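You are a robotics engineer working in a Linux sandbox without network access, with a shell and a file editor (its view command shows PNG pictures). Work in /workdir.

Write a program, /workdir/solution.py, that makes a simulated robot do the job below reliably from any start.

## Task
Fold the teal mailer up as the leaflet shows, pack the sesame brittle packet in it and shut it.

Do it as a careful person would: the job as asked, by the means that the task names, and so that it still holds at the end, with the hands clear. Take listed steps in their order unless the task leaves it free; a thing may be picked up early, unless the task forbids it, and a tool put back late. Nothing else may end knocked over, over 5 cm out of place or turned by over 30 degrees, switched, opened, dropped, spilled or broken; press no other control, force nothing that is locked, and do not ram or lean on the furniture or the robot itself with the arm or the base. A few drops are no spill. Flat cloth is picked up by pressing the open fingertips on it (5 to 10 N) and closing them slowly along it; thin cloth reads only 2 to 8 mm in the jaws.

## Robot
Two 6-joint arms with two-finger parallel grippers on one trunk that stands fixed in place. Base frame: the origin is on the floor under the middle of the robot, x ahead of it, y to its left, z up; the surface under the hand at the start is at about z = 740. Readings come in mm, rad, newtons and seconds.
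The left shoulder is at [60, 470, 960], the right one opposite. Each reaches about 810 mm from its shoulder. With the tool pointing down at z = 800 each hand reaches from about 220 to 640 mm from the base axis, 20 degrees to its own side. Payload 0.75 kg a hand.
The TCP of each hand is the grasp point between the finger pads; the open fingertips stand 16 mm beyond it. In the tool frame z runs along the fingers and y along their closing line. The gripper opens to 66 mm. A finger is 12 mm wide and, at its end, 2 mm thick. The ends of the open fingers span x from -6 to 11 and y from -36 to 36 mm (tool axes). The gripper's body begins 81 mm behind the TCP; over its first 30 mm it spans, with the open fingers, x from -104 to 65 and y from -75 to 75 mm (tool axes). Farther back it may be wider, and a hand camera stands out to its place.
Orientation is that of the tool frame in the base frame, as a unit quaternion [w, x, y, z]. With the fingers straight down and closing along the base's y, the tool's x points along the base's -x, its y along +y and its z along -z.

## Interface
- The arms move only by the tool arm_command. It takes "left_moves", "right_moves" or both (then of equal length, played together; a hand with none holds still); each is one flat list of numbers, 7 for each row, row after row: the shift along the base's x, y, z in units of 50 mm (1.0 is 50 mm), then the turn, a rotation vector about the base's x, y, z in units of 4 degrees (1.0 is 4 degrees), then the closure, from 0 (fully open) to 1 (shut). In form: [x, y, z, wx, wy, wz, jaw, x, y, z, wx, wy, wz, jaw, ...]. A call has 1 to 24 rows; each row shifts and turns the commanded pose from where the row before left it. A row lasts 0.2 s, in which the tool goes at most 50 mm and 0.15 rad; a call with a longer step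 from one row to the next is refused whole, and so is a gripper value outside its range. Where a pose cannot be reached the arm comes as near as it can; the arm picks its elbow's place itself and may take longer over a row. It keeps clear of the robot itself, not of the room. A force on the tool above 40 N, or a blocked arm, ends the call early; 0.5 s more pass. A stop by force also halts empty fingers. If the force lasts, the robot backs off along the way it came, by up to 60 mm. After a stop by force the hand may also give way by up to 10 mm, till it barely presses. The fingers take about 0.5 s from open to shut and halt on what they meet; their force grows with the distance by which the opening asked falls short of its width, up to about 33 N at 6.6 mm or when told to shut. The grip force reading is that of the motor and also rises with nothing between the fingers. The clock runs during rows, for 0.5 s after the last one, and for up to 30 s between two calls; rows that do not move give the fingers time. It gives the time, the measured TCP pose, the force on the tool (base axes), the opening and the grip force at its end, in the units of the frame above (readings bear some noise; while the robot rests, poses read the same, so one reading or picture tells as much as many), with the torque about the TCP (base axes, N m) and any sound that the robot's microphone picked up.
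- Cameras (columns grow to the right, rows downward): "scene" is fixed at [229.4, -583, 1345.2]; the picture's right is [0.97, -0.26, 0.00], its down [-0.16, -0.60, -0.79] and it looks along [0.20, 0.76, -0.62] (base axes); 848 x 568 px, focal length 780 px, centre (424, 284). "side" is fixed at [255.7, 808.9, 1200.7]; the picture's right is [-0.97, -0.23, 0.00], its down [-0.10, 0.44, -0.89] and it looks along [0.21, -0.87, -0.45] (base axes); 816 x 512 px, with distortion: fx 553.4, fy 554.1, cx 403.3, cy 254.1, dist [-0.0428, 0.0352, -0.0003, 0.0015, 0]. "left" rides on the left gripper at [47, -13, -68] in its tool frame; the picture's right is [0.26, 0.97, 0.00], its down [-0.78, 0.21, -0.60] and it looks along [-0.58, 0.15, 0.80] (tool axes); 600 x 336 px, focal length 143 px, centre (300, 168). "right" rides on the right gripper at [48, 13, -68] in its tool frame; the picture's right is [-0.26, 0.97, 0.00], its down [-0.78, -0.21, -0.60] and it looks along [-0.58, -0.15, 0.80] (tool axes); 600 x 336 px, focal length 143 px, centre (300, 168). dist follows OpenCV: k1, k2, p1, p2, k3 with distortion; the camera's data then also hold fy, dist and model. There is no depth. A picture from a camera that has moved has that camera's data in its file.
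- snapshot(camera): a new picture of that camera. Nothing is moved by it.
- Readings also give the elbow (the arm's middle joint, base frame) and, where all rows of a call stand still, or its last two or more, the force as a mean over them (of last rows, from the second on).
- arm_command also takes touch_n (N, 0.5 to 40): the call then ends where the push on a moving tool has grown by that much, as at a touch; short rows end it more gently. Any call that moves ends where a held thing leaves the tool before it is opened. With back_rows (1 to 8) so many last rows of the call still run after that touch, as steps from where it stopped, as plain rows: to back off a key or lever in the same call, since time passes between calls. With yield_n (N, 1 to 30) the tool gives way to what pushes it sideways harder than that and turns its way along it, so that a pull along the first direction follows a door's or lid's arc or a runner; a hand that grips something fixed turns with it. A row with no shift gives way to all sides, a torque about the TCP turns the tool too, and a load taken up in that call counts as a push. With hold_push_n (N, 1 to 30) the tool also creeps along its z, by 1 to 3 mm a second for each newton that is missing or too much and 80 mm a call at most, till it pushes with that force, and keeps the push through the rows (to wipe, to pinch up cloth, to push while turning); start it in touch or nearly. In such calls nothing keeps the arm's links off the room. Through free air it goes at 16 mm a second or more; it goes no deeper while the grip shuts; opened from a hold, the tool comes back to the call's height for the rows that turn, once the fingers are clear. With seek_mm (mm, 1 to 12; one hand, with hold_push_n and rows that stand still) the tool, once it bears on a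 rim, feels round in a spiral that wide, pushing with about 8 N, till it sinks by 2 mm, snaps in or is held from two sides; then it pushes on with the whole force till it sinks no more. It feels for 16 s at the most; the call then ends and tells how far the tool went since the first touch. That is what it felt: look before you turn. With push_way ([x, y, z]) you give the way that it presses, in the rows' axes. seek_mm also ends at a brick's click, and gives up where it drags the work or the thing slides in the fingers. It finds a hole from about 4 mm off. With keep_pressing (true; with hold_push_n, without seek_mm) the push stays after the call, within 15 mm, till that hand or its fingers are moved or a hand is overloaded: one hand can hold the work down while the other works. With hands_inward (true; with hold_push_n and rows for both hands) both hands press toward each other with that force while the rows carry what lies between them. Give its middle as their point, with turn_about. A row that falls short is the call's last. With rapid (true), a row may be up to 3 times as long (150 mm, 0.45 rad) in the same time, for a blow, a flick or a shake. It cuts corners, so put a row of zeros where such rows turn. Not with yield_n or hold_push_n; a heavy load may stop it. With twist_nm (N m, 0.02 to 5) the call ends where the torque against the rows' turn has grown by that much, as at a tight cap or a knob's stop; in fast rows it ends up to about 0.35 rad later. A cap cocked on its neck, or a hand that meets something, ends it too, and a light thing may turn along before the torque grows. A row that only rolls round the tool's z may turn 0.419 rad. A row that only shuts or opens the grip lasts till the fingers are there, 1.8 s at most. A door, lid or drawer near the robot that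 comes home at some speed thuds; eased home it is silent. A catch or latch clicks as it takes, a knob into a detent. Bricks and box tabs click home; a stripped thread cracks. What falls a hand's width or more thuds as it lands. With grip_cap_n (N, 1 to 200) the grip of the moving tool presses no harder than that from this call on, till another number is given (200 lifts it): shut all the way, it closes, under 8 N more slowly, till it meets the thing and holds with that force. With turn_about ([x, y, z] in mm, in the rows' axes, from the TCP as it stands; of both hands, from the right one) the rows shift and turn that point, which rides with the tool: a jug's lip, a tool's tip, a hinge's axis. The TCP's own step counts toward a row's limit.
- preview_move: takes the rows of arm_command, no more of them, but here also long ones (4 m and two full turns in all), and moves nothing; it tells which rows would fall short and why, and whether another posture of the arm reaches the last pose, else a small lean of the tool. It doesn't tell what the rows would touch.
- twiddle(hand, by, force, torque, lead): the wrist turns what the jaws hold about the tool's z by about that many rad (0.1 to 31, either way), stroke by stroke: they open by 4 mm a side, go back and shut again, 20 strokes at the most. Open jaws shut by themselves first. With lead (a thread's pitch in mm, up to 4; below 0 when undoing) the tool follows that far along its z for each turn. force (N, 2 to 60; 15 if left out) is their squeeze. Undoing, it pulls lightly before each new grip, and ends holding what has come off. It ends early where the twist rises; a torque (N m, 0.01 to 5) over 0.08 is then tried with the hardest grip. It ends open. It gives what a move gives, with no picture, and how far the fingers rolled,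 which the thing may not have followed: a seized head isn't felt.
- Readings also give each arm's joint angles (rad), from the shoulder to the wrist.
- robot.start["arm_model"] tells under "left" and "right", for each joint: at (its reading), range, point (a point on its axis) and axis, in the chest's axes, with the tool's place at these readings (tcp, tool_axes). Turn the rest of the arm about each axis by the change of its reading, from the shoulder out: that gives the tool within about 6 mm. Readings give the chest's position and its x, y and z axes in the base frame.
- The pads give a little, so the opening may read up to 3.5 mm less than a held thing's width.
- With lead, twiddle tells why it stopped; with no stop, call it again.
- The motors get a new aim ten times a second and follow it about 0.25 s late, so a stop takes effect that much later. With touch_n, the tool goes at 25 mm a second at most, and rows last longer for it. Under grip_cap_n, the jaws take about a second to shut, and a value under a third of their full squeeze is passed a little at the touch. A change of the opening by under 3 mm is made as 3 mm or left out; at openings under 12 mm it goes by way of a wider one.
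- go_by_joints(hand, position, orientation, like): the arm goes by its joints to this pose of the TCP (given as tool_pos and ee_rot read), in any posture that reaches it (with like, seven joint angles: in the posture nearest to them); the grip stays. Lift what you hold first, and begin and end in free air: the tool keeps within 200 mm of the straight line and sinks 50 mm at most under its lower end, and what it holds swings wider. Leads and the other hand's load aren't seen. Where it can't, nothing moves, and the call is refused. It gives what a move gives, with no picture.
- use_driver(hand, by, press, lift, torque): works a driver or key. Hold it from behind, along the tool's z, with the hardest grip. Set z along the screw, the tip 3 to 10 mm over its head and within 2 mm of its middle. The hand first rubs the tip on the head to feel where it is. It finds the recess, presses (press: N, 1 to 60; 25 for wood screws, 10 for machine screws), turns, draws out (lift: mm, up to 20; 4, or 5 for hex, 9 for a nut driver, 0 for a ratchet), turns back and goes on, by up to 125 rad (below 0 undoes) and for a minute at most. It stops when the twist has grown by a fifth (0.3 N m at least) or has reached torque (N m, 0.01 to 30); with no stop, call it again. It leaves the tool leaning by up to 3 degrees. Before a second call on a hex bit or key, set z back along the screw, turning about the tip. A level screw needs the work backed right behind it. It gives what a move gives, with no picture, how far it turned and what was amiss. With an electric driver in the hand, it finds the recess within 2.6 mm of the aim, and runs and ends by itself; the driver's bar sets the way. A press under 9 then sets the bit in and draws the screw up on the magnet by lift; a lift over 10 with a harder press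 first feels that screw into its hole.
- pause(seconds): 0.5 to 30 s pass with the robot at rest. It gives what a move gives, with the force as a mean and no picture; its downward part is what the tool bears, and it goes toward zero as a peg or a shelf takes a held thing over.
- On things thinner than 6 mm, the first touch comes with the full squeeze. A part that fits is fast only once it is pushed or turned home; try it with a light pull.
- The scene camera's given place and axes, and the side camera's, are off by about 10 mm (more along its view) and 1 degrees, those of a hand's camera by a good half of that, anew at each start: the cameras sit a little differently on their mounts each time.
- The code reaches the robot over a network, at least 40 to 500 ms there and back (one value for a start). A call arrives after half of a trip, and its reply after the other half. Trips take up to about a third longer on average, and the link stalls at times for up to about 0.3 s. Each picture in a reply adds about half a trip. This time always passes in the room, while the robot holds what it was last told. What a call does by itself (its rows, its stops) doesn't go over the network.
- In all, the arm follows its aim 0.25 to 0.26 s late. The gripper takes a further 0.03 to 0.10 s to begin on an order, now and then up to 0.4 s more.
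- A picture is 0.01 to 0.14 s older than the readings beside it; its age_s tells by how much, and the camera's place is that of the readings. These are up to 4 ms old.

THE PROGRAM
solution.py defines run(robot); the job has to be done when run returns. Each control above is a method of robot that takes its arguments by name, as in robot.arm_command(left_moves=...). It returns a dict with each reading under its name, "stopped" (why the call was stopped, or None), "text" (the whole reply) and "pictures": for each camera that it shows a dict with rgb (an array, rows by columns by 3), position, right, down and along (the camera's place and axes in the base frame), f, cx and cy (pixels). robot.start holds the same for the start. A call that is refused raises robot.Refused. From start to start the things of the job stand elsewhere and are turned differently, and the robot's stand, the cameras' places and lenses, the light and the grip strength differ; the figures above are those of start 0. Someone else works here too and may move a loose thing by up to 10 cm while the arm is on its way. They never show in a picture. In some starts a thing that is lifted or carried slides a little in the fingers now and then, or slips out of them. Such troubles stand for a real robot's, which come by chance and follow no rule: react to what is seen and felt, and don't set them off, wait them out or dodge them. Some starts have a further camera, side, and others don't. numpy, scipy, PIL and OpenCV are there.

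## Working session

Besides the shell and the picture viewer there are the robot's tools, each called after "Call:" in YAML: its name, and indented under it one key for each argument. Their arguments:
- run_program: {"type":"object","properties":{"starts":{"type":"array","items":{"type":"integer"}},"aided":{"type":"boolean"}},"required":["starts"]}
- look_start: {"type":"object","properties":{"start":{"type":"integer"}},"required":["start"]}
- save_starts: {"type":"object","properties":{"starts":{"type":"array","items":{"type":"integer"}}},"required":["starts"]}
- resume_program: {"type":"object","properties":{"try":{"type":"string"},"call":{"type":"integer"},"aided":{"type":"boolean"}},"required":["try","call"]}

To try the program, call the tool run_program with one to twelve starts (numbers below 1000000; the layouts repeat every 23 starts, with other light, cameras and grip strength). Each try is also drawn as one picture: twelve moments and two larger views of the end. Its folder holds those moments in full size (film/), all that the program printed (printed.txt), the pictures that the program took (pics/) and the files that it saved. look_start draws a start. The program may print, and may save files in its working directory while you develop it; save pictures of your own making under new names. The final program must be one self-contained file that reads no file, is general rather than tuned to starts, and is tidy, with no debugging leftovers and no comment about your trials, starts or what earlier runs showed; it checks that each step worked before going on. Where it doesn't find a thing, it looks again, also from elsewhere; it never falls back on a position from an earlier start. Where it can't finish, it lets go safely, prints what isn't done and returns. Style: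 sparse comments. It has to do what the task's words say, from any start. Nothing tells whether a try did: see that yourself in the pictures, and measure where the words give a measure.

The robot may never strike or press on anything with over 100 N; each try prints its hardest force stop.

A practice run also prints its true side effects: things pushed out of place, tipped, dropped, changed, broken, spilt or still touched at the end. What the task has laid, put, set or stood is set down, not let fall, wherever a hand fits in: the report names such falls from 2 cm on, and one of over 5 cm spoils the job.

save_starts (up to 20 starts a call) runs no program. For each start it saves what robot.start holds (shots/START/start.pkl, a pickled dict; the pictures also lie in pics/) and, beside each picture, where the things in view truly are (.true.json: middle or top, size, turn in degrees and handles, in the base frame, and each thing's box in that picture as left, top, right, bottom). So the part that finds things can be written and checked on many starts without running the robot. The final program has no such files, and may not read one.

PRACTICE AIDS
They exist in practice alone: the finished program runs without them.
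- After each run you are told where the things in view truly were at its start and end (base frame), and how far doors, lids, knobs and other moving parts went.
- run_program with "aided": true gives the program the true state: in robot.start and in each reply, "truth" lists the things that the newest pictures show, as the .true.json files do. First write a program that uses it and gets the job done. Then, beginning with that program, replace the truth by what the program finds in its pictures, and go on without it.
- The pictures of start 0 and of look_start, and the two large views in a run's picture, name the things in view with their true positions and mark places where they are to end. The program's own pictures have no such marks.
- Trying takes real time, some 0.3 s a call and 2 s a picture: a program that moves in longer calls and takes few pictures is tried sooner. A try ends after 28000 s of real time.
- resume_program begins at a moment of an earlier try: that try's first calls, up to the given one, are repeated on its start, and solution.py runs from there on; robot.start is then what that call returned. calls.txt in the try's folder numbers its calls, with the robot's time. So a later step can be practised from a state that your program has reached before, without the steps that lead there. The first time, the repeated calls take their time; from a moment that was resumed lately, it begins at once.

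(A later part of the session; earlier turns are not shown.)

View /workdir/tmp/leaf.png

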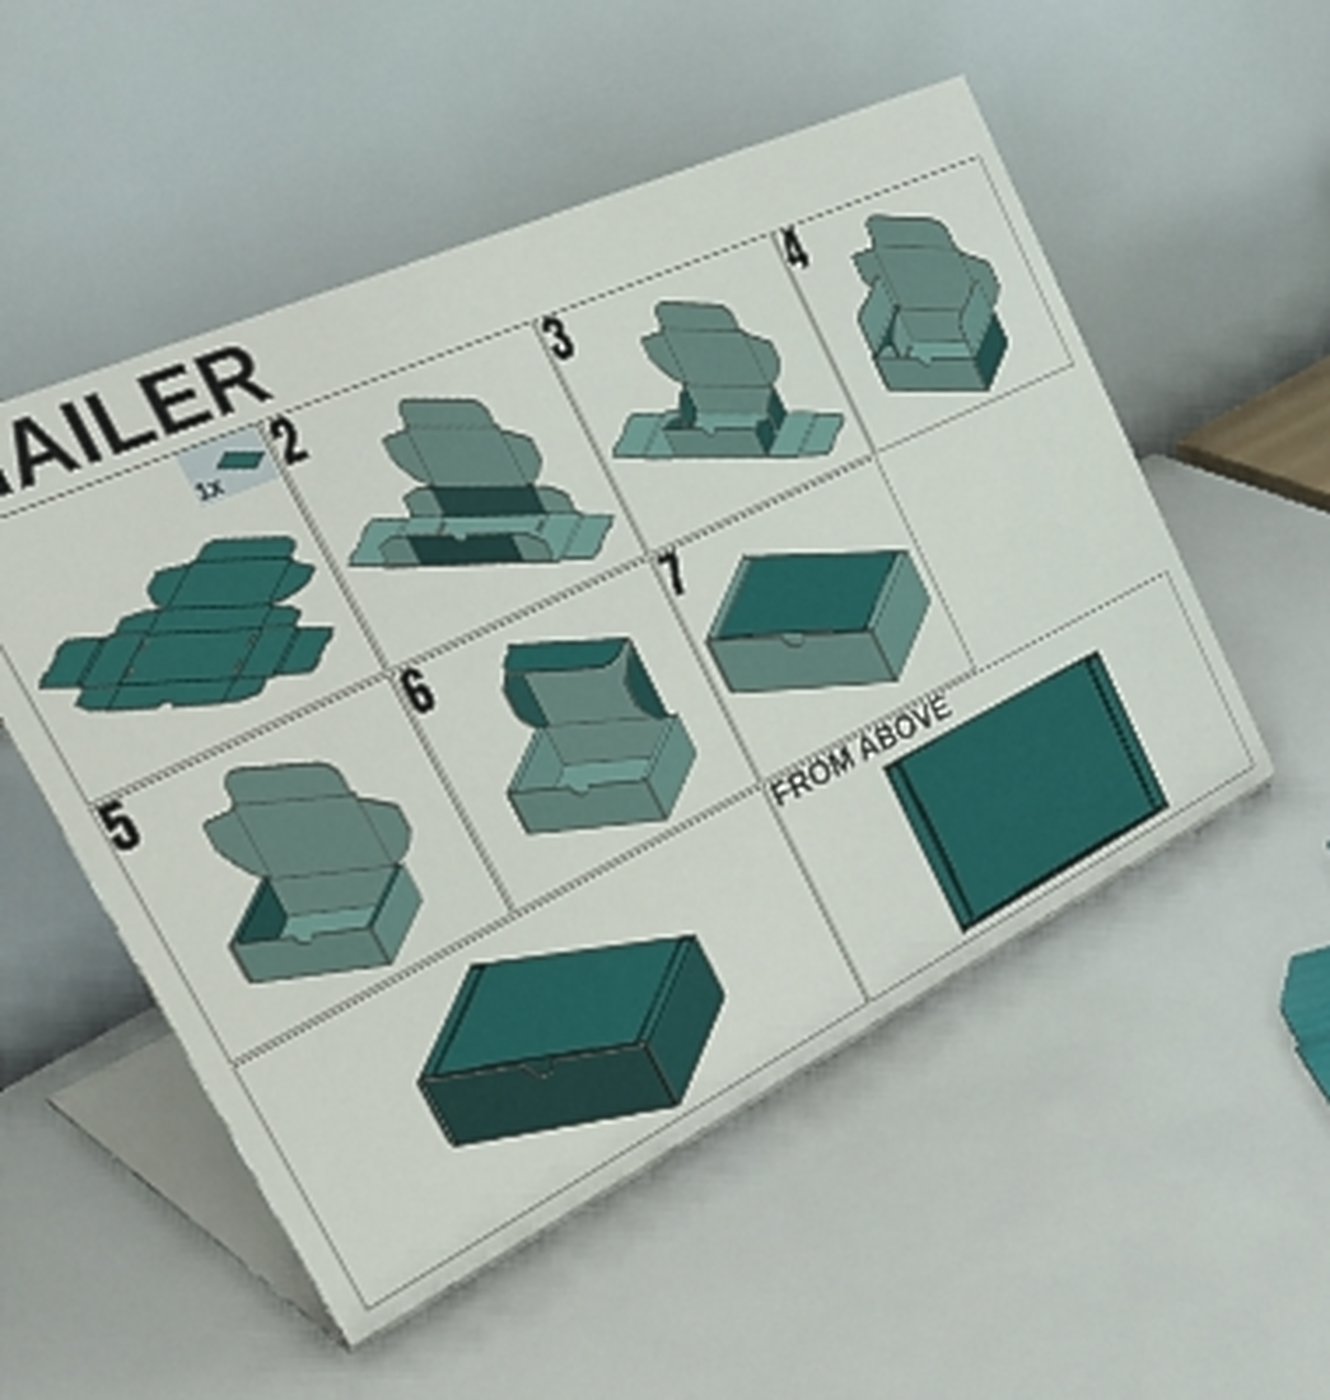

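View /workdir/tmp/leaf0.png

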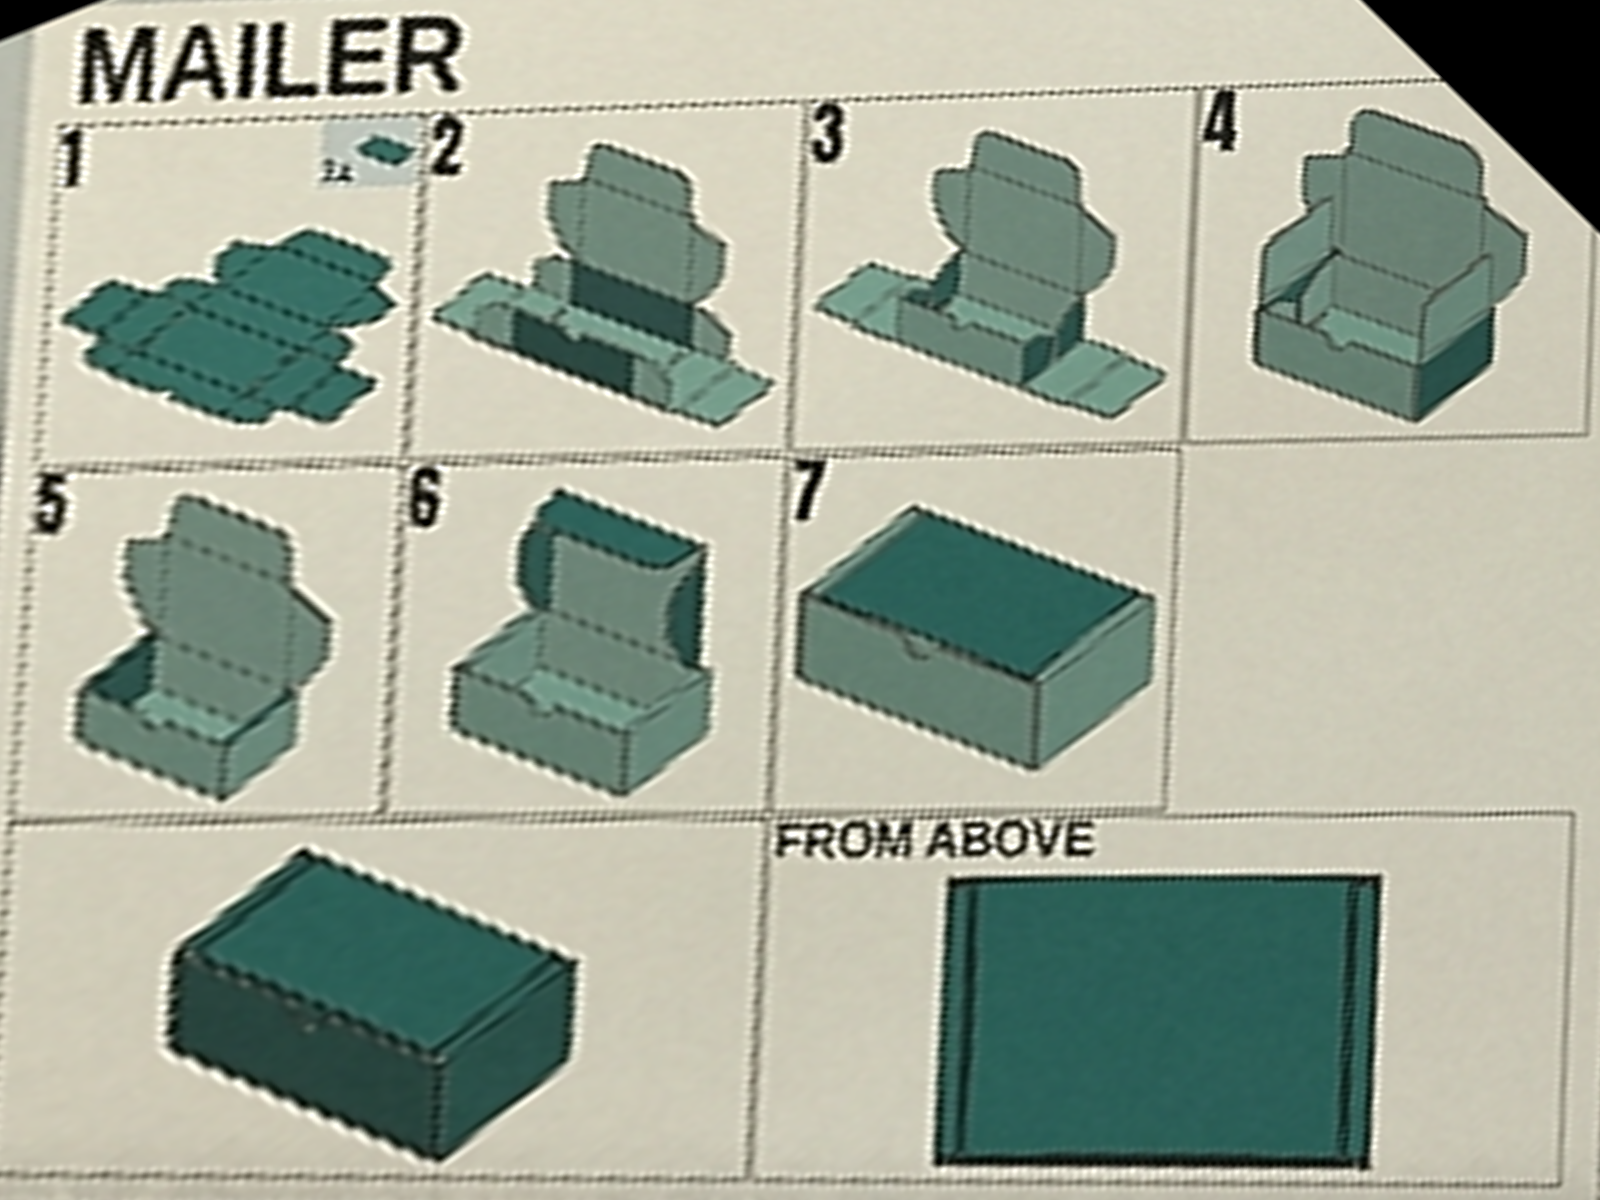

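```bash
cd /workdir; python3 -c "import numpy,scipy,cv2,PIL;print(numpy.__version__,scipy.__version__,cv2.__version__)"; python3 -c "import mujoco" ; python3 -c "import matplotlib"; which gcc g++ cc; cat > solution.py <<'EOF'
import numpy as np, time, os
def run(robot):
    print(os.getcwd(), os.listdir('.'), dir(robot))
    s=robot.start
    print(s.keys()); print([t['name'] for t in s['truth']] if isinstance(s['truth'],list) else s['truth'])
    def show(r):
        print(r['text']); print(r.keys(), list(r.get('pictures',{}).keys()), len(r.get('truth',[])))
    t=time.time()
    r=robot.arm_command(left_moves=[0,-.3,-.5,0,0,0,0]*6); show(r); print(time.time()-t)
    r=robot.arm_command(left_moves=[0,0,0,0,0,0,0]); show(r); print(time.time()-t)
    r=robot.arm_command(left_moves=[0,0,0,0,0,0,1]); show(r); print(time.time()-t)
    r=robot.snapshot(camera='left'); show(r); print(time.time()-t)
    r=robot.pause(seconds=0.5); show(r); print(time.time()-t)
    r=robot.preview_move(right_moves=[2,5,-6,0,0,0,1]); show(r); print(time.time()-t)
    r=robot.arm_command(left_moves=[0,0,-.5,0,0,0,1]*4); show(r); print(time.time()-t)
    r=robot.snapshot(camera='left'); show(r); print(time.time()-t)
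    r=robot.snapshot(camera='scene'); show(r); print(time.time()-t)
    print(r['truth'])
EOF
```

```text
2.3.5 1.16.1 4.12.0Traceback (most recent call last):
  File "<string>", line 1, in <module>
    import matplotlib
ModuleNotFoundError: No module named 'matplotlib'
which: no gcc in (/usr/local/sbin:/usr/local/bin:/usr/sbin:/usr/bin:/sbin:/bin)
which: no g++ in (/usr/local/sbin:/usr/local/bin:/usr/sbin:/usr/bin:/sbin:/bin)
which: no cc in (/usr/local/sbin:/usr/local/bin:/usr/sbin:/usr/bin:/sbin:/bin)
```

Call:
run_program:
  starts: [0]
  aided: true

```text
start 0: the program ran to its end; ended at 8 s after 9 calls; force stops 0; side effects: none; picture: runs/003_start0/film.png
truly, at the start (base frame, mm): teal mailer middle [397.0, 117.0, 741.0], turned -4.0 degrees; sesame brittle packet middle [501.0, -177.0, 753.0], turned 75.0 degrees; teal mailer inside top [397.0, 121.0, 743.0], turned -4.0 degrees; teal mailer back wall middle [403.0, 198.0, 741.0], turned to -0.0 degrees (shut 90.0, open 0.0); teal mailer left back ear middle [297.0, 204.0, 741.0], turned to 0.0 degrees (shut 90.0, open 0.0); teal mailer left lid wing middle [316.0, 284.0, 741.0], turned to 0.0 degrees (shut 90.0, open 0.0); teal mailer lid middle [409.0, 276.0, 741.0], turned to -0.0 degrees (shut 90.0, open 0.0); teal mailer left outer wall middle [285.0, 126.0, 741.0], turned to -0.0 degrees (shut 90.0, open 0.0); teal mailer left wall top middle [255.0, 128.0, 741.0], turned to -0.0 degrees (shut 90.0, open 0.0); teal mailer tuck flap middle [415.0, 351.0, 741.0], turned to -0.0 degrees (shut 90.0, open 0.0); teal mailer right lid wing middle [502.0, 270.0, 741.0], turned to 0.0 degrees (shut 90.0, open 0.0); teal mailer left inner wall middle [226.0, 130.0, 741.0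], turned to -0.0 degrees (shut 90.0, open 0.0); teal mailer right back ear middle [509.0, 188.0, 741.0], turned to 0.0 degrees (shut 90.0, open 0.0); teal mailer left front ear middle [285.0, 46.0, 741.0], turned to -0.0 degrees (shut 90.0, open 0.0); teal mailer front wall middle [391.0, 37.0, 741.0], turned to 0.0 degrees (shut 90.0, open 0.0); teal mailer right outer wall middle [509.0, 109.0, 741.0], turned to -0.0 degrees (shut 90.0, open 0.0)
truly, at the end (base frame, mm): teal mailer middle [397.0, 117.0, 741.0], turned -4.0 degrees; sesame brittle packet middle [501.0, -177.0, 753.0], turned 75.0 degrees; teal mailer inside top [397.0, 121.0, 743.0], turned -4.0 degrees; teal mailer left outer wall middle [285.0, 126.0, 741.0], turned to -0.0 degrees (shut 90.0, open 0.0); teal mailer back wall middle [403.0, 198.0, 741.0], turned to -0.0 degrees (shut 90.0, open 0.0); teal mailer left back ear middle [297.0, 204.0, 741.0], turned to 0.0 degrees (shut 90.0, open 0.0); teal mailer left wall top middle [255.0, 128.0, 741.0], turned to -0.0 degrees (shut 90.0, open 0.0); teal mailer front wall middle [391.0, 37.0, 741.0], turned to 0.0 degrees (shut 90.0, open 0.0); teal mailer left front ear middle [285.0, 46.0, 741.0], turned to -0.0 degrees (shut 90.0, open 0.0); teal mailer left inner wall middle [226.0, 130.0, 741.0], turned to -0.0 degrees (shut 90.0, open 0.0); teal mailer lid middle [409.0, 276.0, 741.0], turned to -0.0 degrees (shut 90.0, open 0.0); teal mailer left lid wing middle [316.0, 284.0, 741.0], turned to 0.0 degrees (shut 90.0, open 0.0); teal mailer right outer wall middle [509.0, 109.0, 741.0], turned to -0.0 degrees (shut 90.0, open 0.0); teal mailer right back ear middle [509.0, 188.0, 741.0], turned to 0.0 degrees (shut 90.0, open 0.0);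 teal mailer right front ear middle [497.0, 30.0, 741.0], turned to -0.0 degrees (shut 90.0, open 0.0); teal mailer right wall top middle [539.0, 107.0, 741.0], turned to 0.0 degrees (shut 90.0, open 0.0)
truly, parts that move: teal mailer back wall turns from 90 (shut) to 0 (open) degrees: -0 at the start, -0 to -0 on the way, -0 at the end; teal mailer left back ear turns from 90 (shut) to 0 (open) degrees: 0 at the start, 0 to 0 on the way, 0 at the end; teal mailer left lid wing turns from 90 (shut) to 0 (open) degrees: 0 at the start, 0 to 0 on the way, 0 at the end; teal mailer lid turns from 90 (shut) to 0 (open) degrees: -0 at the start, -0 to -0 on the way, -0 at the end; teal mailer left outer wall turns from 90 (shut) to 0 (open) degrees: -0 at the start, -0 to -0 on the way, -0 at the end; teal mailer left wall top turns from 90 (shut) to 0 (open) degrees: -0 at the start, -0 to -0 on the way, -0 at the end; teal mailer tuck flap turns from 90 (shut) to 0 (open) degrees: -0 at the start, -0 to -0 on the way, -0 at the end; teal mailer right lid wing turns from 90 (shut) to 0 (open) degrees: 0 at the start, 0 to 0 on the way, 0 at the end
 741.0], 'now': -0.0, 'shut_open': [90.0, 0.0]}, {'name': 'teal mailer back wall', 'centre': [403.0, 198.0, 741.0], 'moves': 'turns', 'axis': [1.0, -0.07, 0.0], 'pivot': [401.0, 171.0, 741.0], 'now': -0.0, 'shut_open': [90.0, 0.0]}, {'name': 'teal mailer left back ear', 'centre': [297.0, 204.0, 741.0], 'handles': [[279.0, 202.0, 741.0]], 'moves': 'turns', 'axis': [0.07, 1.0, 0.0], 'pivot': [321.0, 204.0, 741.0], 'now': 0.0, 'shut_open': [90.0, 0.0]}, {'name': 'teal mailer left wall top', 'centre': [255.0, 128.0, 741.0], 'moves': 'turns', 'axis': [0.07, 1.0, 0.0], 'pivot': [259.0, 128.0, 741.0], 'now': -0.0, 'shut_open': [90.0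, 0.0]}, {'name': 'teal mailer front wall', 'centre': [391.0, 37.0, 741.0], 'moves': 'turns', 'axis': [-1.0, 0.07, 0.0], 'pivot': [393.0, 63.0, 741.0], 'now': 0.0, 'shut_open': [90.0, 0.0]}, {'name': 'teal mailer left front ear', 'centre': [285.0, 46.0, 741.0], 'handles': [[267.0, 51.0, 741.0]], 'moves': 'turns', 'axis': [0.07, 1.0, 0.0], 'pivot': [309.0, 42.0, 741.0], 'now': -0.0, 'shut_open': [90.0, 0.0]}, {'name': 'teal mailer left inner wall', 'centre': [226.0, 130.0, 741.0], 'handles': [[208.0, 131.0, 741.0]], 'moves': 'turns', 'axis': [0.07, 1.0, 0.0], 'pivot': [252.0, 128.0, 741.0], 'now': -0.0, 'shut_open': [90.0, 0.0]}, {'name': 'teal mailer lid', 'centre': [409.0, 276.0, 741.0], 'moves': 'turns', 'axis': [1.0, -0.07, 0.0], 'pivot': [405.0, 224.0, 741.0], 'now': -0.0, 'shut_open': [90.0, 0.0]}, {'name': 'teal mailer left lid wing', 'centre': [316.0, 284.0, 741.0], 'handles': [[300.0, 297.0, 741.0]], 'moves': 'turns', 'axis': [0.07, 1.0, 0.0], 'pivot': [335.0, 280.0, 741.0], 'now': 0.0, 'shut_open': [90.0, 0.0]}, {'name': 'teal mailer right outer wall', 'centre': [509.0, 109.0, 741.0], 'moves': 'turns', 'axis': [-0.07, -1.0, 0.0], 'pivot': [483.0, 111.0, 741.0], 'now': -0.0, 'shut_open': [90.0, 0.0]}, {'name': 'teal mailer right back ear', 'centre': [509.0, 188.0, 741.0], 'handles': [[527.0, 183.0, 741.0]], 'moves': 'turns', 'axis': [-0.07, -1.0, 0.0], 'pivot': [485.0, 192.0, 741.0], 'now': 0.0, 'shut_open': [90.0, 0.0]}, {'name': 'teal mailer right front ear', 'centre': [497.0, 30.0, 741.0], 'handles': [[515.0, 33.0, 741.0]], 'moves': 'turns', 'axis': [-0.07, -1.0, 0.0], 'pivot': [473.0, 30.0, 741.0], 'now': -0.0, 'shut_open': [90.0, 0.0]}, {'name': 'teal mailer right wall top', 'centre': [539.0, 107.0, 741.0], 'moves': 'turns', 'axis': [-0.07, -1.0, 0.0], 'pivot':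 [535.0, 107.0, 741.0], 'now': 0.0, 'shut_open': [90.0, 0.0]}]
```

```bash
cd /workdir; python3 -c "import mujoco; print(mujoco.__version__)"; ls runs/003_start0 runs/003_start0/*/; cat runs/003_start0/calls.txt; head -c 7000 runs/003_start0/printed.txt | cut -c1-330
```

```text
3.10.0
runs/003_start0:
calls.txt
film
film.png
pics
printed.txt
solution.py

runs/003_start0/film/:
00_0s.png
01_0s.png
02_5s.png
03_5s.png
04_5s.png
05_5s.png
06_8s.png
07_8s.png
08_8s.png
09_8s.png
10_8s.png
11_8s.png

runs/003_start0/pics/:
000_left.json
000_left.png
000_right.json
000_right.png
000_scene.json
000_scene.png
000_side.json
000_side.png
004_left.json
004_left.png
009_left.json
009_left.png
010_scene.json
010_scene.png
1 1.8 s arm_command
2 2.7 s arm_command
3 4.0 s arm_command
4 4.2 s snapshot
5 5.4 s pause
6 5.6 s preview_move
7 7.1 s arm_command
8 7.2 s snapshot
9 7.5 s snapshot
/workdir/runs/003_start0 ['.link', 'solution.py', 'printed.txt', 'pics'] ['Refused', '__class__', '__delattr__', '__dict__', '__dir__', '__doc__', '__eq__', '__firstlineno__', '__format__', '__ge__', '__getattr__', '__getattribute__', '__getstate__', '__gt__', '__hash__', '__init__', '__init_subclass__', '__le__', '__lt__', '__m
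dict_keys(['stopped', 'text', 'time_s', 'left_tool_pos', 'left_ee_rot', 'left_wrist_force', 'left_torque', 'left_opening', 'left_gripper_force', 'left_joint angles', 'left_elbow', 'right_tool_pos', 'right_ee_rot', 'right_wrist_force', 'right_torque', 'right_opening', 'right_gripper_force', 'right_joint angles', 'right_elbow', 'c
['teal mailer', 'sesame brittle packet', 'teal mailer inside', 'teal mailer back wall', 'teal mailer left back ear', 'teal mailer left lid wing', 'teal mailer lid', 'teal mailer left outer wall', 'teal mailer left wall top', 'teal mailer tuck flap', 'teal mailer right lid wing', 'teal mailer left inner wall', 'teal mailer right 
time_s: 1.8
left_tool_pos: [352.9, 137.3, 917.0]
left_ee_rot: [-0.003, 0.001, 1.0, 0.003]
left_wrist_force: [-2.5, 2.5, 1.7]
left_torque: [0.12, 0.15, 0.0]
left_opening: 66.1
left_gripper_force: 0.0
left_joint angles: [0.848, 0.367, 0.0, 1.552, 0.0, 1.232, 0.846]
left_elbow: [168.1, 347.9, 1218.9]
right_tool_pos: [270.9, -106.6, 1069.4]
right_ee_rot: [-0.001, 0.0, 1.0, -0.007]
right_wrist_force: [-2.4, -3.8, -2.5]
right_torque: [0.21, -0.04, 0.02]
right_opening: 66.1
right_gripper_force: 0.1
right_joint angles: [1.047, 0.222, 0.0, 1.25, -0.005, 1.682, 1.045]
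right_elbow: [122.1, -362.1, 1240.0]
left joints allow a turn about the tool's z of: [3.84, -2.094]
chest position: [0.1, 0.1, 959.9]
chest axes: [[1.0, 0.0, 0.0], [0.0, 1.0, 0.0], [0.0, 0.0, 1.0]]
dict_keys(['stopped', 'text', 'time_s', 'left_tool_pos', 'left_ee_rot', 'left_wrist_force', 'left_torque', 'left_opening', 'left_gripper_force', 'left_joint angles', 'left_elbow', 'right_tool_pos', 'right_ee_rot', 'right_wrist_force', 'right_torque', 'right_opening', 'right_gripper_force', 'right_joint angles', 'right_elbow', "l
1.3098137378692627
time_s: 2.7
left_tool_pos: [353.0, 136.5, 915.7]
left_ee_rot: [-0.003, 0.001, 1.0, 0.003]
left_wrist_force: [-2.8, 5.0, 1.8]
left_mean force: [-2.38, 3.98, 1.41]
left_torque: [0.17, 0.21, 0.01]
left_opening: 66.1
left_gripper_force: 0.0
left_joint angles: [0.85, 0.368, 0.0, 1.552, 0.0, 1.229, 0.846]
left_elbow: [167.9, 346.9, 1218.0]
right_tool_pos: [270.9, -106.6, 1069.4]
right_ee_rot: [-0.001, 0.0, 1.0, -0.007]
right_wrist_force: [-2.3, -3.4, -1.6]
right_mean force: [-1.82, -3.72, -2.72]
right_torque: [0.18, -0.03, 0.03]
right_opening: 66.1
right_gripper_force: 0.0
right_joint angles: [1.047, 0.222, 0.0, 1.25, -0.005, 1.682, 1.045]
right_elbow: [122.0, -362.0, 1238.9]
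left joints allow a turn about the tool's z of: [3.84, -2.094]
chest position: [0.1, 0.1, 959.9]
chest axes: [[1.0, 0.0, 0.0], [0.0, 1.0, 0.0], [0.0, 0.0, 1.0]]
dict_keys(['stopped', 'text', 'time_s', 'left_tool_pos', 'left_ee_rot', 'left_wrist_force', 'left_mean force', 'left_torque', 'left_opening', 'left_gripper_force', 'left_joint angles', 'left_elbow', 'right_tool_pos', 'right_ee_rot', 'right_wrist_force', 'right_mean force', 'right_torque', 'right_opening', 'right_gripper_force', 
1.9165775775909424
time_s: 4.0
left_tool_pos: [353.0, 136.4, 915.3]
left_ee_rot: [-0.003, 0.001, 1.0, 0.003]
left_wrist_force: [-3.8, 4.5, 0.4]
left_mean force: [-3.77, 4.57, 0.67]
left_torque: [0.06, -0.04, 0.01]
left_opening: 0.0
left_gripper_force: 25.8
left_joint angles: [0.85, 0.37, 0.0, 1.552, 0.0, 1.229, 0.846]
left_elbow: [167.9, 346.9, 1218.0]
right_tool_pos: [270.9, -106.5, 1069.5]
right_ee_rot: [-0.001, 0.0, 1.0, -0.007]
right_wrist_force: [-2.3, -3.3, -1.6]
right_mean force: [-1.54, -3.58, -2.49]
right_torque: [0.18, -0.02, -0.01]
right_opening: 66.1
right_gripper_force: 0.1
right_joint angles: [1.047, 0.222, 0.0, 1.25, -0.005, 1.682, 1.045]
right_elbow: [122.0, -362.0, 1238.9]
left joints allow a turn about the tool's z of: [3.84, -2.094]
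chest position: [0.1, 0.1, 959.9]
chest axes: [[1.0, 0.0, 0.0], [0.0, 1.0, 0.0], [0.0, 0.0, 1.0]]
dict_keys(['stopped', 'text', 'time_s', 'left_tool_pos', 'left_ee_rot', 'left_wrist_force', 'left_mean force', 'left_torque', 'left_opening', 'left_gripper_force', 'left_joint angles', 'left_elbow', 'right_tool_pos', 'right_ee_rot', 'right_wrist_force', 'right_mean force', 'right_torque', 'right_opening', 'right_gripper_force', 
2.801215648651123
taken
dict_keys(['stopped', 'text', 'taken', 'truth', 'pictures']) ['left'] 16
4.044836044311523
time_s: 5.4
left_tool_pos: [353.1, 136.3, 915.3]
left_ee_rot: [-0.003, 0.001, 1.0, 0.003]
left_wrist_force: [-3.4, 4.1, 1.0]
left_mean force: [-3.61, 4.28, 0.78]
left_torque: [0.03, -0.05, 0.0]
left_opening: 0.0
left_gripper_force: 25.6
left_joint angles: [0.85, 0.37, 0.0, 1.55, 0.0, 1.229, 0.846]
left_elbow: [167.9, 346.9, 1218.0]
right_tool_pos: [270.9, -106.5, 1069.6]
right_ee_rot: [-0.001, 0.0, 1.0, -0.007]
right_wrist_force: [-1.8, -2.4, -2.3]
right_mean force: [-1.39, -3.09, -2.39]
right_torque: [0.15, -0.03, 0.0]
right_opening: 66.1
right_gripper_force: 0.1
right_joint angles: [1.047, 0.222, 0.0, 1.248, -0.005, 1.682, 1.045]
right_elbow: [122.0, -362.0, 1238.9]
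chest position: [0.1, 0.1, 959.9]
chest axes: [[1.0, 0.0, 0.0], [0.0, 1.0, 0.0], [0.0, 0.0, 1.0]]
dict_keys(['stopped', 'text', 'time_s', 'left_tool_pos', 'left_ee_rot', 'left_wrist_force', 'left_mean force', 'left_torque', 'left_opening', 'left_gripper_force', 'left_joint angles', 'left_elbow', 'right_tool_pos', 'right_ee_rot', 'right_wrist_force', 'right_mean force', 'right_torque', 'right_opening', 'right_gripper_force', 
5.1390814781188965
right hand would fall short: row 1 (row 1: the arm would meet the other arm; short by 155.0 mm and 0.0 rad; no clear posture reaches the last pose from here)
dict_keys(['stopped', 'text', 'right hand would fall short', 'truth', 'pictures']) [] 16
6.093136787414551
time_s: 7.1
left_tool_pos: [354.0, 134.3, 818.7]
left_ee_rot: [-0.001, 0.003, 1.0, 0.001]
left_wrist_force: [2.2, -1.6, 2.9]
left_torque: [0.19, 0.12, -0.05]
left_opening:
```

```bash
cd /workdir; cat > tools.py <<'EOF'
import cv2, numpy as np, json, glob, os, sys
def montage(files, out, scale=1.0, cols=2, crop=None):
    ims=[]
    for f in files:
        im=cv2.imread(f) if isinstance(f,str) else f
        if crop: im=im[crop[1]:crop[3],crop[0]:crop[2]]
        im=cv2.resize(im,None,fx=scale,fy=scale,interpolation=cv2.INTER_CUBIC if scale>1 else cv2.INTER_AREA)
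        if isinstance(f,str): cv2.putText(im,os.path.basename(f)[:-4],(3,14),0,0.5,(0,255,255),1)
        ims.append(im)
    h=max(i.shape[0] for i in ims); w=max(i.shape[1] for i in ims)
    rows=(len(ims)+cols-1)//cols
    M=np.zeros((rows*h,cols*w,3),np.uint8)
    for k,i in enumerate(ims): M[k//cols*h:k//cols*h+i.shape[0],k%cols*w:k%cols*w+i.shape[1]]=i
    cv2.imwrite(out,M)
if __name__=='__main__':
    import argparse
    p=argparse.ArgumentParser(); p.add_argument('files',nargs='+'); p.add_argument('-s',type=float,default=1); p.add_argument('-c',type=int,default=2); p.add_argument('-x',default=None); p.add_argument('-o',default='/workdir/tmp/m.png')
    a=p.parse_args(); montage(a.files,a.o,a.s,a.c,[int(v) for v in a.x.split(',')] if a.x else None)
EOF
python3 tools.py runs/003_start0/pics/004_left.png runs/003_start0/pics/009_left.png -s 2 -c 1; grep -a "left_tool_pos" runs/003_start0/printed.txt | cut -c1-100
```

```text
dict_keys(['stopped', 'text', 'time_s', 'left_tool_pos', 'left_ee_rot', 'left_wrist_force', 'left_to
left_tool_pos: [352.9, 137.3, 917.0]
dict_keys(['stopped', 'text', 'time_s', 'left_tool_pos', 'left_ee_rot', 'left_wrist_force', 'left_to
left_tool_pos: [353.0, 136.5, 915.7]
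dict_keys(['stopped', 'text', 'time_s', 'left_tool_pos', 'left_ee_rot', 'left_wrist_force', 'left_me
left_tool_pos: [353.0, 136.4, 915.3]
dict_keys(['stopped', 'text', 'time_s', 'left_tool_pos', 'left_ee_rot', 'left_wrist_force', 'left_me
left_tool_pos: [353.1, 136.3, 915.3]
dict_keys(['stopped', 'text', 'time_s', 'left_tool_pos', 'left_ee_rot', 'left_wrist_force', 'left_me
left_tool_pos: [354.0, 134.3, 818.7]
dict_keys(['stopped', 'text', 'time_s', 'left_tool_pos', 'left_ee_rot', 'left_wrist_force', 'left_to
```

View /workdir/tmp/m.png

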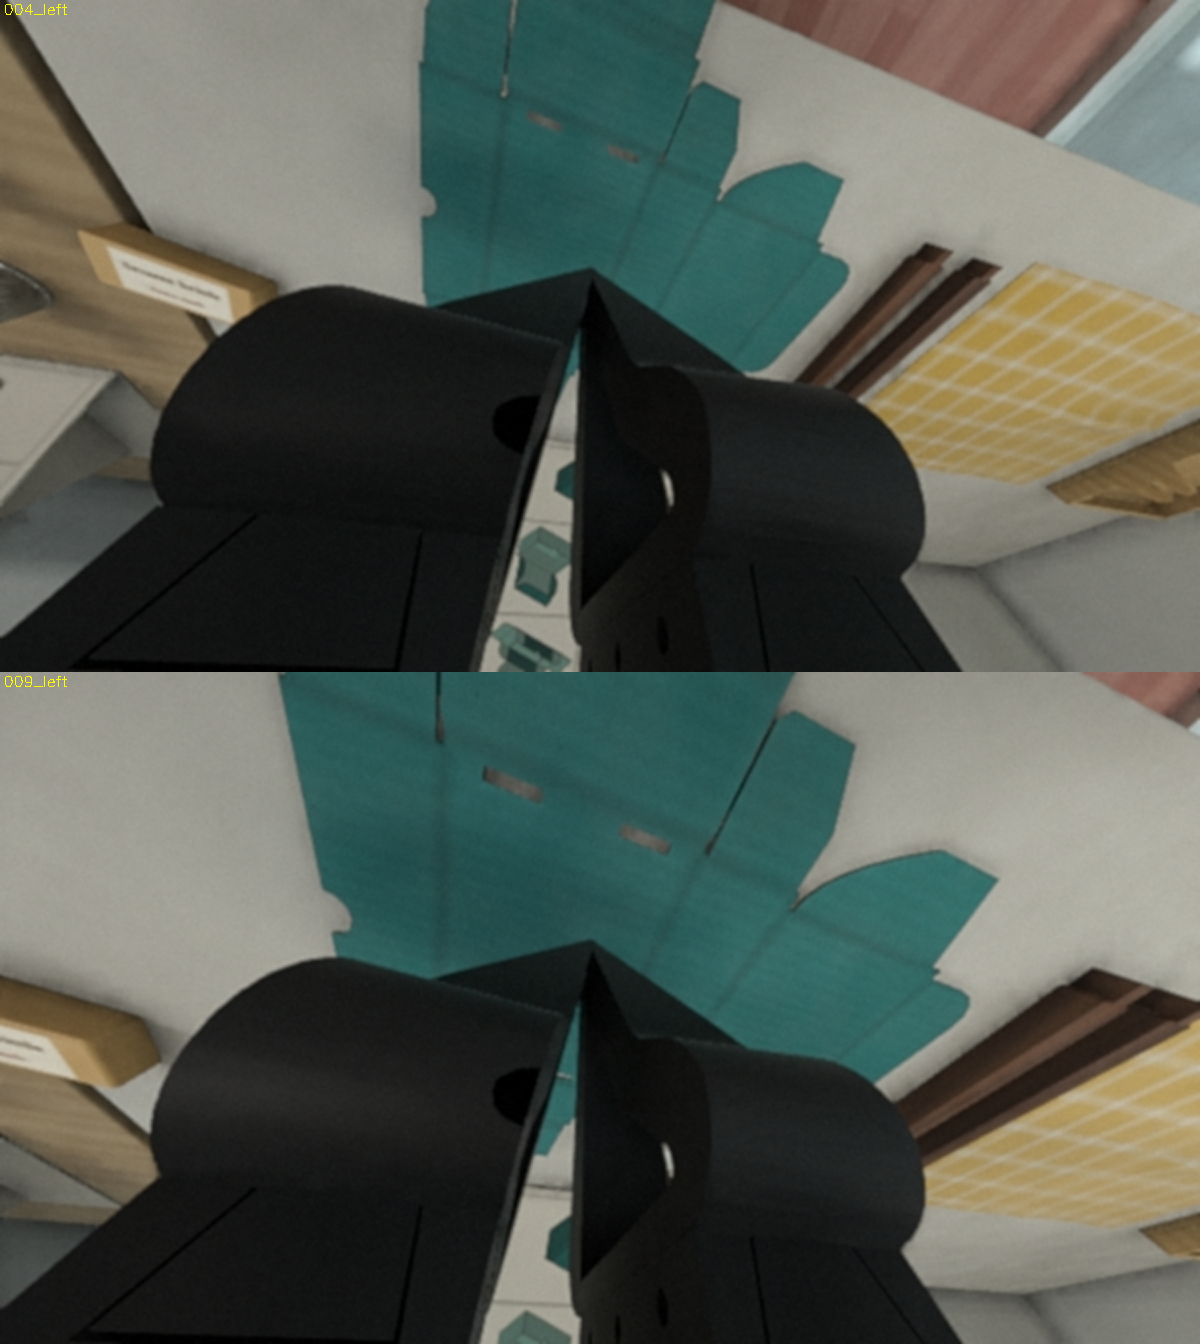

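View /workdir/runs/003_start0/pics/010_scene.png

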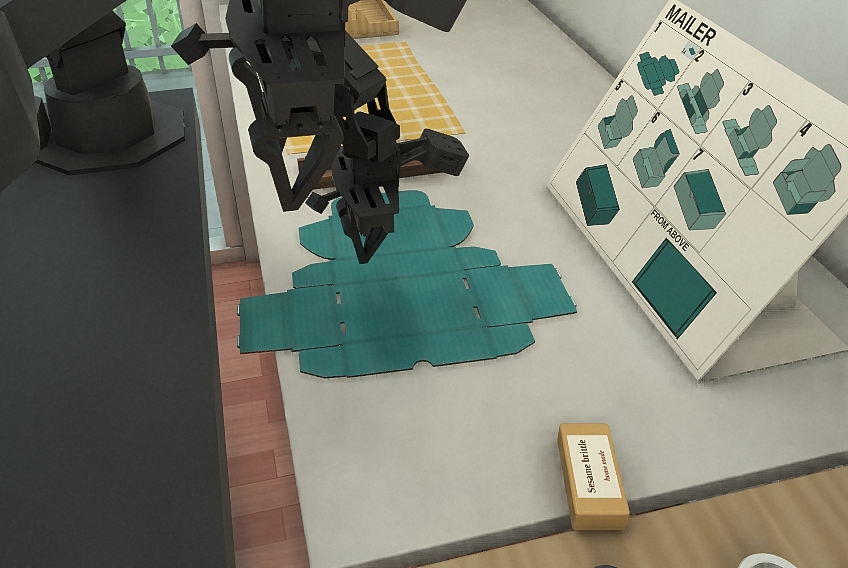

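```bash
cd /workdir; cat > tmp/geo.py <<'EOF'
import json,numpy as np,collections
D=[]
for i in range(23):
    d={}
    for c in ['scene','side','left','right']:
        for t in json.load(open(f'shots/{i}/pics/000_{c}.true.json'))['things']:
            if t['name'].startswith('teal'): d[t['name'][12:]]=t
    P={}
    for k,t in d.items():
        for f in ('centre','pivot','top'):
            if f in t: P[k+':'+f]=np.array(t[f][:2])
        if 'handles' in t: P[k+':h']=np.array(t['handles'][0][:2])
    D.append((P,np.radians(d['']['yaw']),P[':centre']))
for it in range(10):
    M=collections.defaultdict(list)
    for P,a,c in D:
        R=np.array([[np.cos(a),-np.sin(a)],[np.sin(a),np.cos(a)]])
        for k,p in P.items(): M[k].append(R.T@(p-c))
    m={k:np.mean(v,0) for k,v in M.items()}
    N=[]
    for P,a,c in D:
        A=np.array([m[k] for k in P]);B=np.array([P[k] for k in P])
        A0=A-A.mean(0);B0=B-B.mean(0)
        a=np.arctan2((A0[:,0]*B0[:,1]-A0[:,1]*B0[:,0]).sum(),(A0*B0).sum())
        R=np.array([[np.cos(a),-np.sin(a)],[np.sin(a),np.cos(a)]])
        N.append((P,a,B.mean(0)-R@A.mean(0)))
    D=N
for k in sorted(m): print(k,m[k].round(1),len(M[k]),end=' | ')
json.dump([[float(c[0]),float(c[1]),float(a)] for P,a,c in D],open('tmp/true_poses.json','w'))
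print(set((k,str(t.get('shut_open'))) for k,t in d.items()))
EOF
python3 tmp/geo.py
```

```text
:centre [-0.  0.] 23 | back wall:centre [-0.1 80.7] 22 | back wall:pivot [-0.1 54. ] 22 | front wall:centre [  0.  -80.2] 16 | front wall:pivot [ -0.  -53.9] 16 | inside:top [-0.1  4.1] 23 | left back ear:centre [-106.    79.3] 21 | left back ear:h [-124.4   75.2] 21 | left back ear:pivot [-82.4  81.2] 21 | left front ear:centre [-105.9  -79.2] 14 | left front ear:h [-124.3  -75.5] 14 | left front ear:pivot [-82.3 -81.4] 14 | left inner wall:centre [-1.717e+02 -1.000e-01] 18 | left inner wall:h [-1.899e+02 -1.000e-01] 18 | left inner wall:pivot [-1.456e+02 -1.000e-01] 18 | left lid wing:centre [-93.9 160.5] 20 | left lid wing:h [-110.6  172. ] 20 | left lid wing:pivot [-74.8 157.7] 20 | left outer wall:centre [-1.125e+02 -1.000e-01] 19 | left outer wall:pivot [-85.9   0.1] 19 | left wall top:centre [-142.3   -0. ] 21 | left wall top:pivot [-138.8   -0.2] 21 | lid:centre [ -0.3 159.5] 17 | lid:pivot [ -0. 107.] 17 | right back ear:centre [106.   79.2] 13 | right back ear:h [124.3  75.4] 13 | right back ear:pivot [82.3 81.3] 13 | right front ear:centre [106.  -79.1] 12 | right front ear:h [124.6 -75.1] 12 | right front ear:pivot [ 82.7 -81.2] 12 | right inner wall:centre [1.716e+02 1.000e-01] 12 | right inner wall:h [1.899e+02 1.000e-01] 12 | right inner wall:pivot [145.6   0.3] 12 | right lid wing:centre [ 93.3 160.5] 11 | right lid wing:h [110.3 172.2] 11 | right lid wing:pivot [ 74.2 157.9] 11 | right outer wall:centre [1.125e+02 1.000e-01] 15 | right outer wall:pivot [85.9  0.1] 15 | right wall top:centre [142.3   0.2] 11 | right wall top:pivot [1.388e+02 1.000e-01] 11 | tuck flap:centre [-2.000e-01  2.347e+02] 10 | tuck flap:h [-2.000e-01  2.498e+02] 10 | tuck flap:pivot [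 -0.3 211.6] 10 | {('left back ear', '[90.0, 0.0]'), ('left lid wing', '[90.0, 0.0]'), ('left wall top', '[90.0, 0.0]'), ('lid', '[90.0, 0.0]'), ('left outer wall', '[90.0, 0.0]'), ('left inner wall', '[90.0, 0.0]'), ('back wall', '[90.0, 0.0]'), ('', 'None'), ('inside', 'None')}
```

```bash
cd /workdir; cat > tmp/rect.py <<'EOF'
import json,numpy as np,cv2,pickle
T=json.load(open('tmp/true_poses.json'))
S=2.5
U,V=np.meshgrid(np.arange(-215,215,1/S),np.arange(275,-125,-1/S))
def rect(cam,pose,z=743):
    c,s=np.cos(pose[2]),np.sin(pose[2])
    P=np.stack([pose[0]+c*U-s*V,pose[1]+s*U+c*V,z+0*U],-1)-cam['position']
    x=P@cam['right']/(P@cam['along']);y=P@cam['down']/(P@cam['along'])
    if 'dist' in cam:
        k1,k2,p1,p2,k3=cam['dist'];r2=x*x+y*y;k=1+k1*r2+k2*r2*r2+k3*r2**3
        x,y=x*k+2*p1*x*y+p2*(r2+2*x*x),y*k+p1*(r2+2*y*y)+2*p2*x*y
    return cv2.remap(cam['rgb'],(x*cam['f']+cam['cx']).astype('f4'),(y*cam.get('fy',cam['f'])+cam['cy']).astype('f4'),cv2.INTER_CUBIC)
def teal(im):
    im=im.astype('f4');return np.clip(((im[...,1]+im[...,2])/2-im[...,0])/(im.sum(-1)/3+10)/0.5,0,1)
ims=[]
for i in [0,1,4,5,6,11,12,15,18,19,20,21]:
    s=pickle.load(open(f'shots/{i}/start.pkl','rb'))
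    ims.append(rect(s['pictures']['scene'],T[i]))
ref=teal(ims[0]);out=[]
for im in ims:
    W=np.eye(3,dtype='f4')
    for sg in (20,8,2):
        try: _,W=cv2.findTransformECC(cv2.GaussianBlur(ref,(0,0),sg),cv2.GaussianBlur(teal(im),(0,0),sg),W,cv2.MOTION_HOMOGRAPHY,(3,40,1e-5),None,1)
        except: pass
    out.append(cv2.warpPerspective(im,W,im.shape[1::-1],flags=cv2.INTER_CUBIC|cv2.WARP_INVERSE_MAP))
m=np.median(out,0)
m=np.clip(m*1.6-30,0,255).astype('u1')[...,::-1].copy()
cv2.imwrite('tmp/m.png',m)
EOF
python3 tmp/rect.py
```

```text
(no output)
```

View /workdir/tmp/m.png

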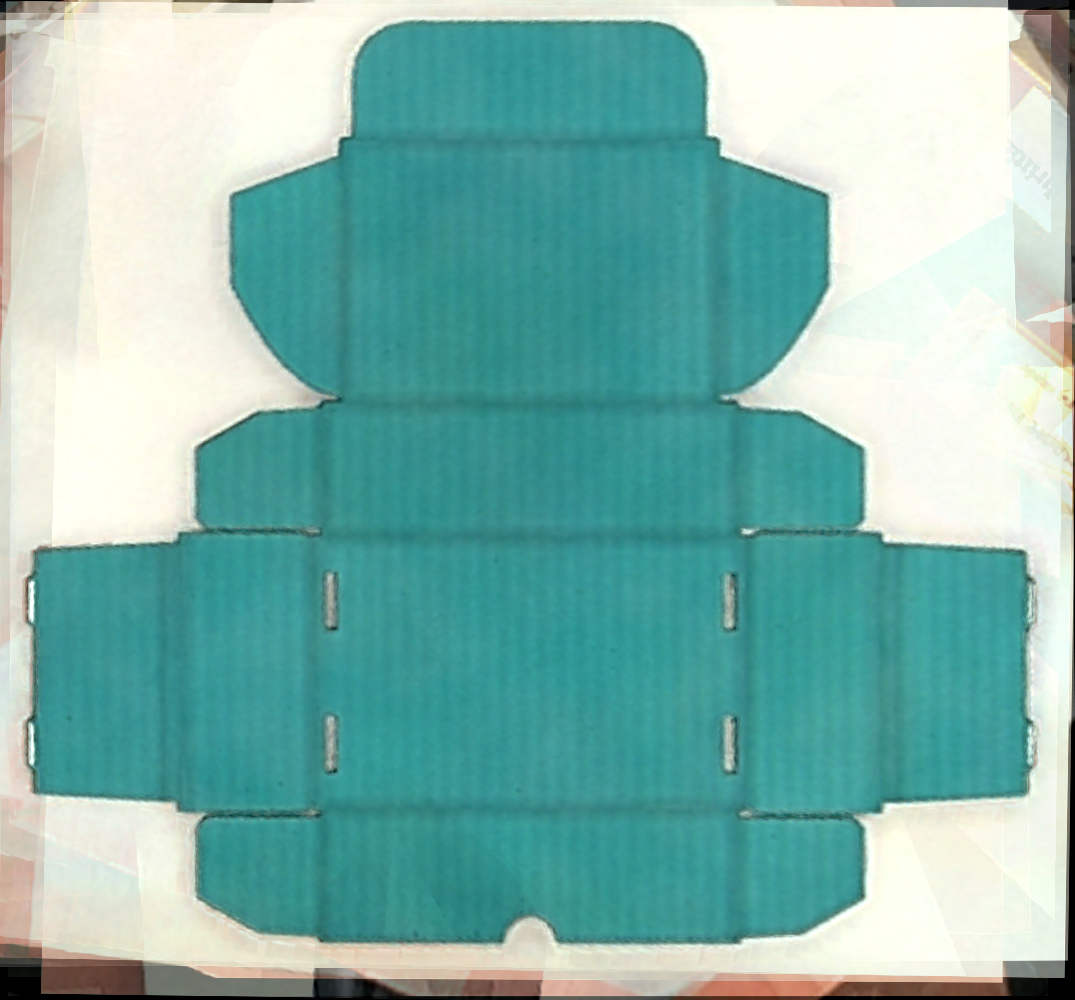

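```bash
cd /workdir; cat > xlib.py <<'EOF'
import numpy as np, cv2, pickle
from scipy.spatial.transform import Rotation as Rot
np.set_printoptions(precision=1,suppress=True,linewidth=200)
def unit(v): v=np.asarray(v,float); return v/np.linalg.norm(v)
def quat(q): return Rot.from_quat([q[1],q[2],q[3],q[0]]).as_matrix()
def rv(v): return Rot.from_rotvec(v).as_matrix()
def lg(R): return Rot.from_matrix(R).as_rotvec()
def frame(z,y):
    z=unit(z); y=np.asarray(y,float); y=unit(y-z*(y@z)); return np.stack([np.cross(y,z),y,z],1)
H=('left','right')
class X:
    def __init__(s,robot,cmd=None):
        s.r=robot; s.last=robot.start; s.log=open('log.txt','w'); s.truth={}
        s.p={h:np.array(s.last[h+'_tool_pos']) for h in H}; s.R={h:quat(s.last[h+'_ee_rot']) for h in H}
        s.j={h:float(s.last[h+'_opening']<33) for h in H}
        s.upd(robot.start); s.n=0
    def upd(s,r):
        for t in r.get('truth',[]): s.truth[t['name'].replace('teal mailer ','')]=t
    def P(s,*a): print(*a,file=s.log,flush=True)
    def pos(s,h): return np.array(s.last[h+'_tool_pos'])
    def rot(s,h): return quat(s.last[h+'_ee_rot'])
    def rows(s,h,way,step,turn):
        p,R,j=s.p[h],s.R[h],s.j[h]; out=[]
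        for w in way:
            p1=p if w[0] is None else np.asarray(w[0],float); R1=R if len(w)<2 or w[1] is None else w[1]; j1=j if len(w)<3 or w[2] is None else w[2]
            d=p1-p; a=lg(R1@R.T); n=max(1,int(np.ceil(np.linalg.norm(d)/step)),int(np.ceil(np.linalg.norm(a)/turn)))
            out+=[[*(d/n/50),*(a/n/np.radians(4)),j1]]*n; p,R,j=p1,R1,j1
        return out
    def go(s,left=None,right=None,step=30,turn=.14,**kw):
        W={h:s.rows(h,w,step,turn) for h,w in zip(H,(left,right)) if w}
        n=max(len(v) for v in W.values())
        for h in W: W[h]+= [[0]*6+[W[h][-1][6]]]*(n-len(W[h]))
        for i in range(0,n,24):
            r=s.r.arm_command(**{h+'_moves':[float(x) for row in W[h][i:i+24] for x in row] for h in W},**kw); s.last=r
            for h in W:
                for row in W[h][i:i+24]:
                    s.p[h]=s.p[h]+np.array(row[:3])*50; s.R[h]=rv(np.array(row[3:6])*np.radians(4))@s.R[h]; s.j[h]=row[6]
            if r['stopped']:
                s.P('STOP',r['stopped'])
                for h in W: s.p[h]=s.pos(h); s.R[h]=s.rot(h)
                break
        for h in W: s.P(' ',h[0],'cmd',s.p[h],'err',s.pos(h)-s.p[h],'rot',np.degrees(lg(s.rot(h)@s.R[h].T)),'F',np.array(r[h+'_wrist_force']),'op',r[h+'_opening'])
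        ex=[l for l in r['text'].split('\n') if not l.startswith(('left_','right_','time','chest','left joints','right joints'))]
        if ex: s.P('  >',ex)
        return r
    def snap(s,c):
        r=s.r.snapshot(camera=c); s.upd(r); s.n+=1
        pickle.dump((r,s.last,s.p,s.R),open(f'snap{s.n:03d}_{c}.pkl','wb'))
        return r['pictures'][c]
    def ang(s,*names): return {k:v['now'] for k,v in s.truth.items() if 'now' in v and (abs(v['now'])>.9 if not names else k in names)}
EOF
cat > solution.py <<'EOF'
import sys; sys.path.insert(0,'/workdir')
from xlib import *
def run(robot):
    x=X(robot)
    c=robot.start['pictures']['scene']
    x.go(left=[([380,420,1100],)])
    p=c['position']+c['along']*340+c['down']*60
    z=unit(c['down']*1.0+c['along']*0.15)
    for y,j in ((c['right'],0.5),(c['right'],1),(c['along'],1)):
        x.go(right=[(p,frame(z,y),j)]); x.snap('scene'); x.P(x.last['right_joint angles'])
    x.go(right=[([400,-200,900],frame([0,0,-1],[0,1,0]))])
    for i in range(6): x.go(right=[(x.p['right']+[0,1,0],)])
    for i in range(3): x.go(right=[(x.p['right']+[0,0,0],)])
    x.go(right=[([350,-100,780],)])
    for i in range(12): x.go(right=[(x.p['right']+[0,0,-4],)])
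    x.snap('right');x.snap('scene')
    for i in range(2): x.go(right=[(x.p['right']+[0,0,0],)])
    for i in range(8): x.go(right=[(x.p['right']+[0,0,5],)])
EOF
```

```text
(no output)
```

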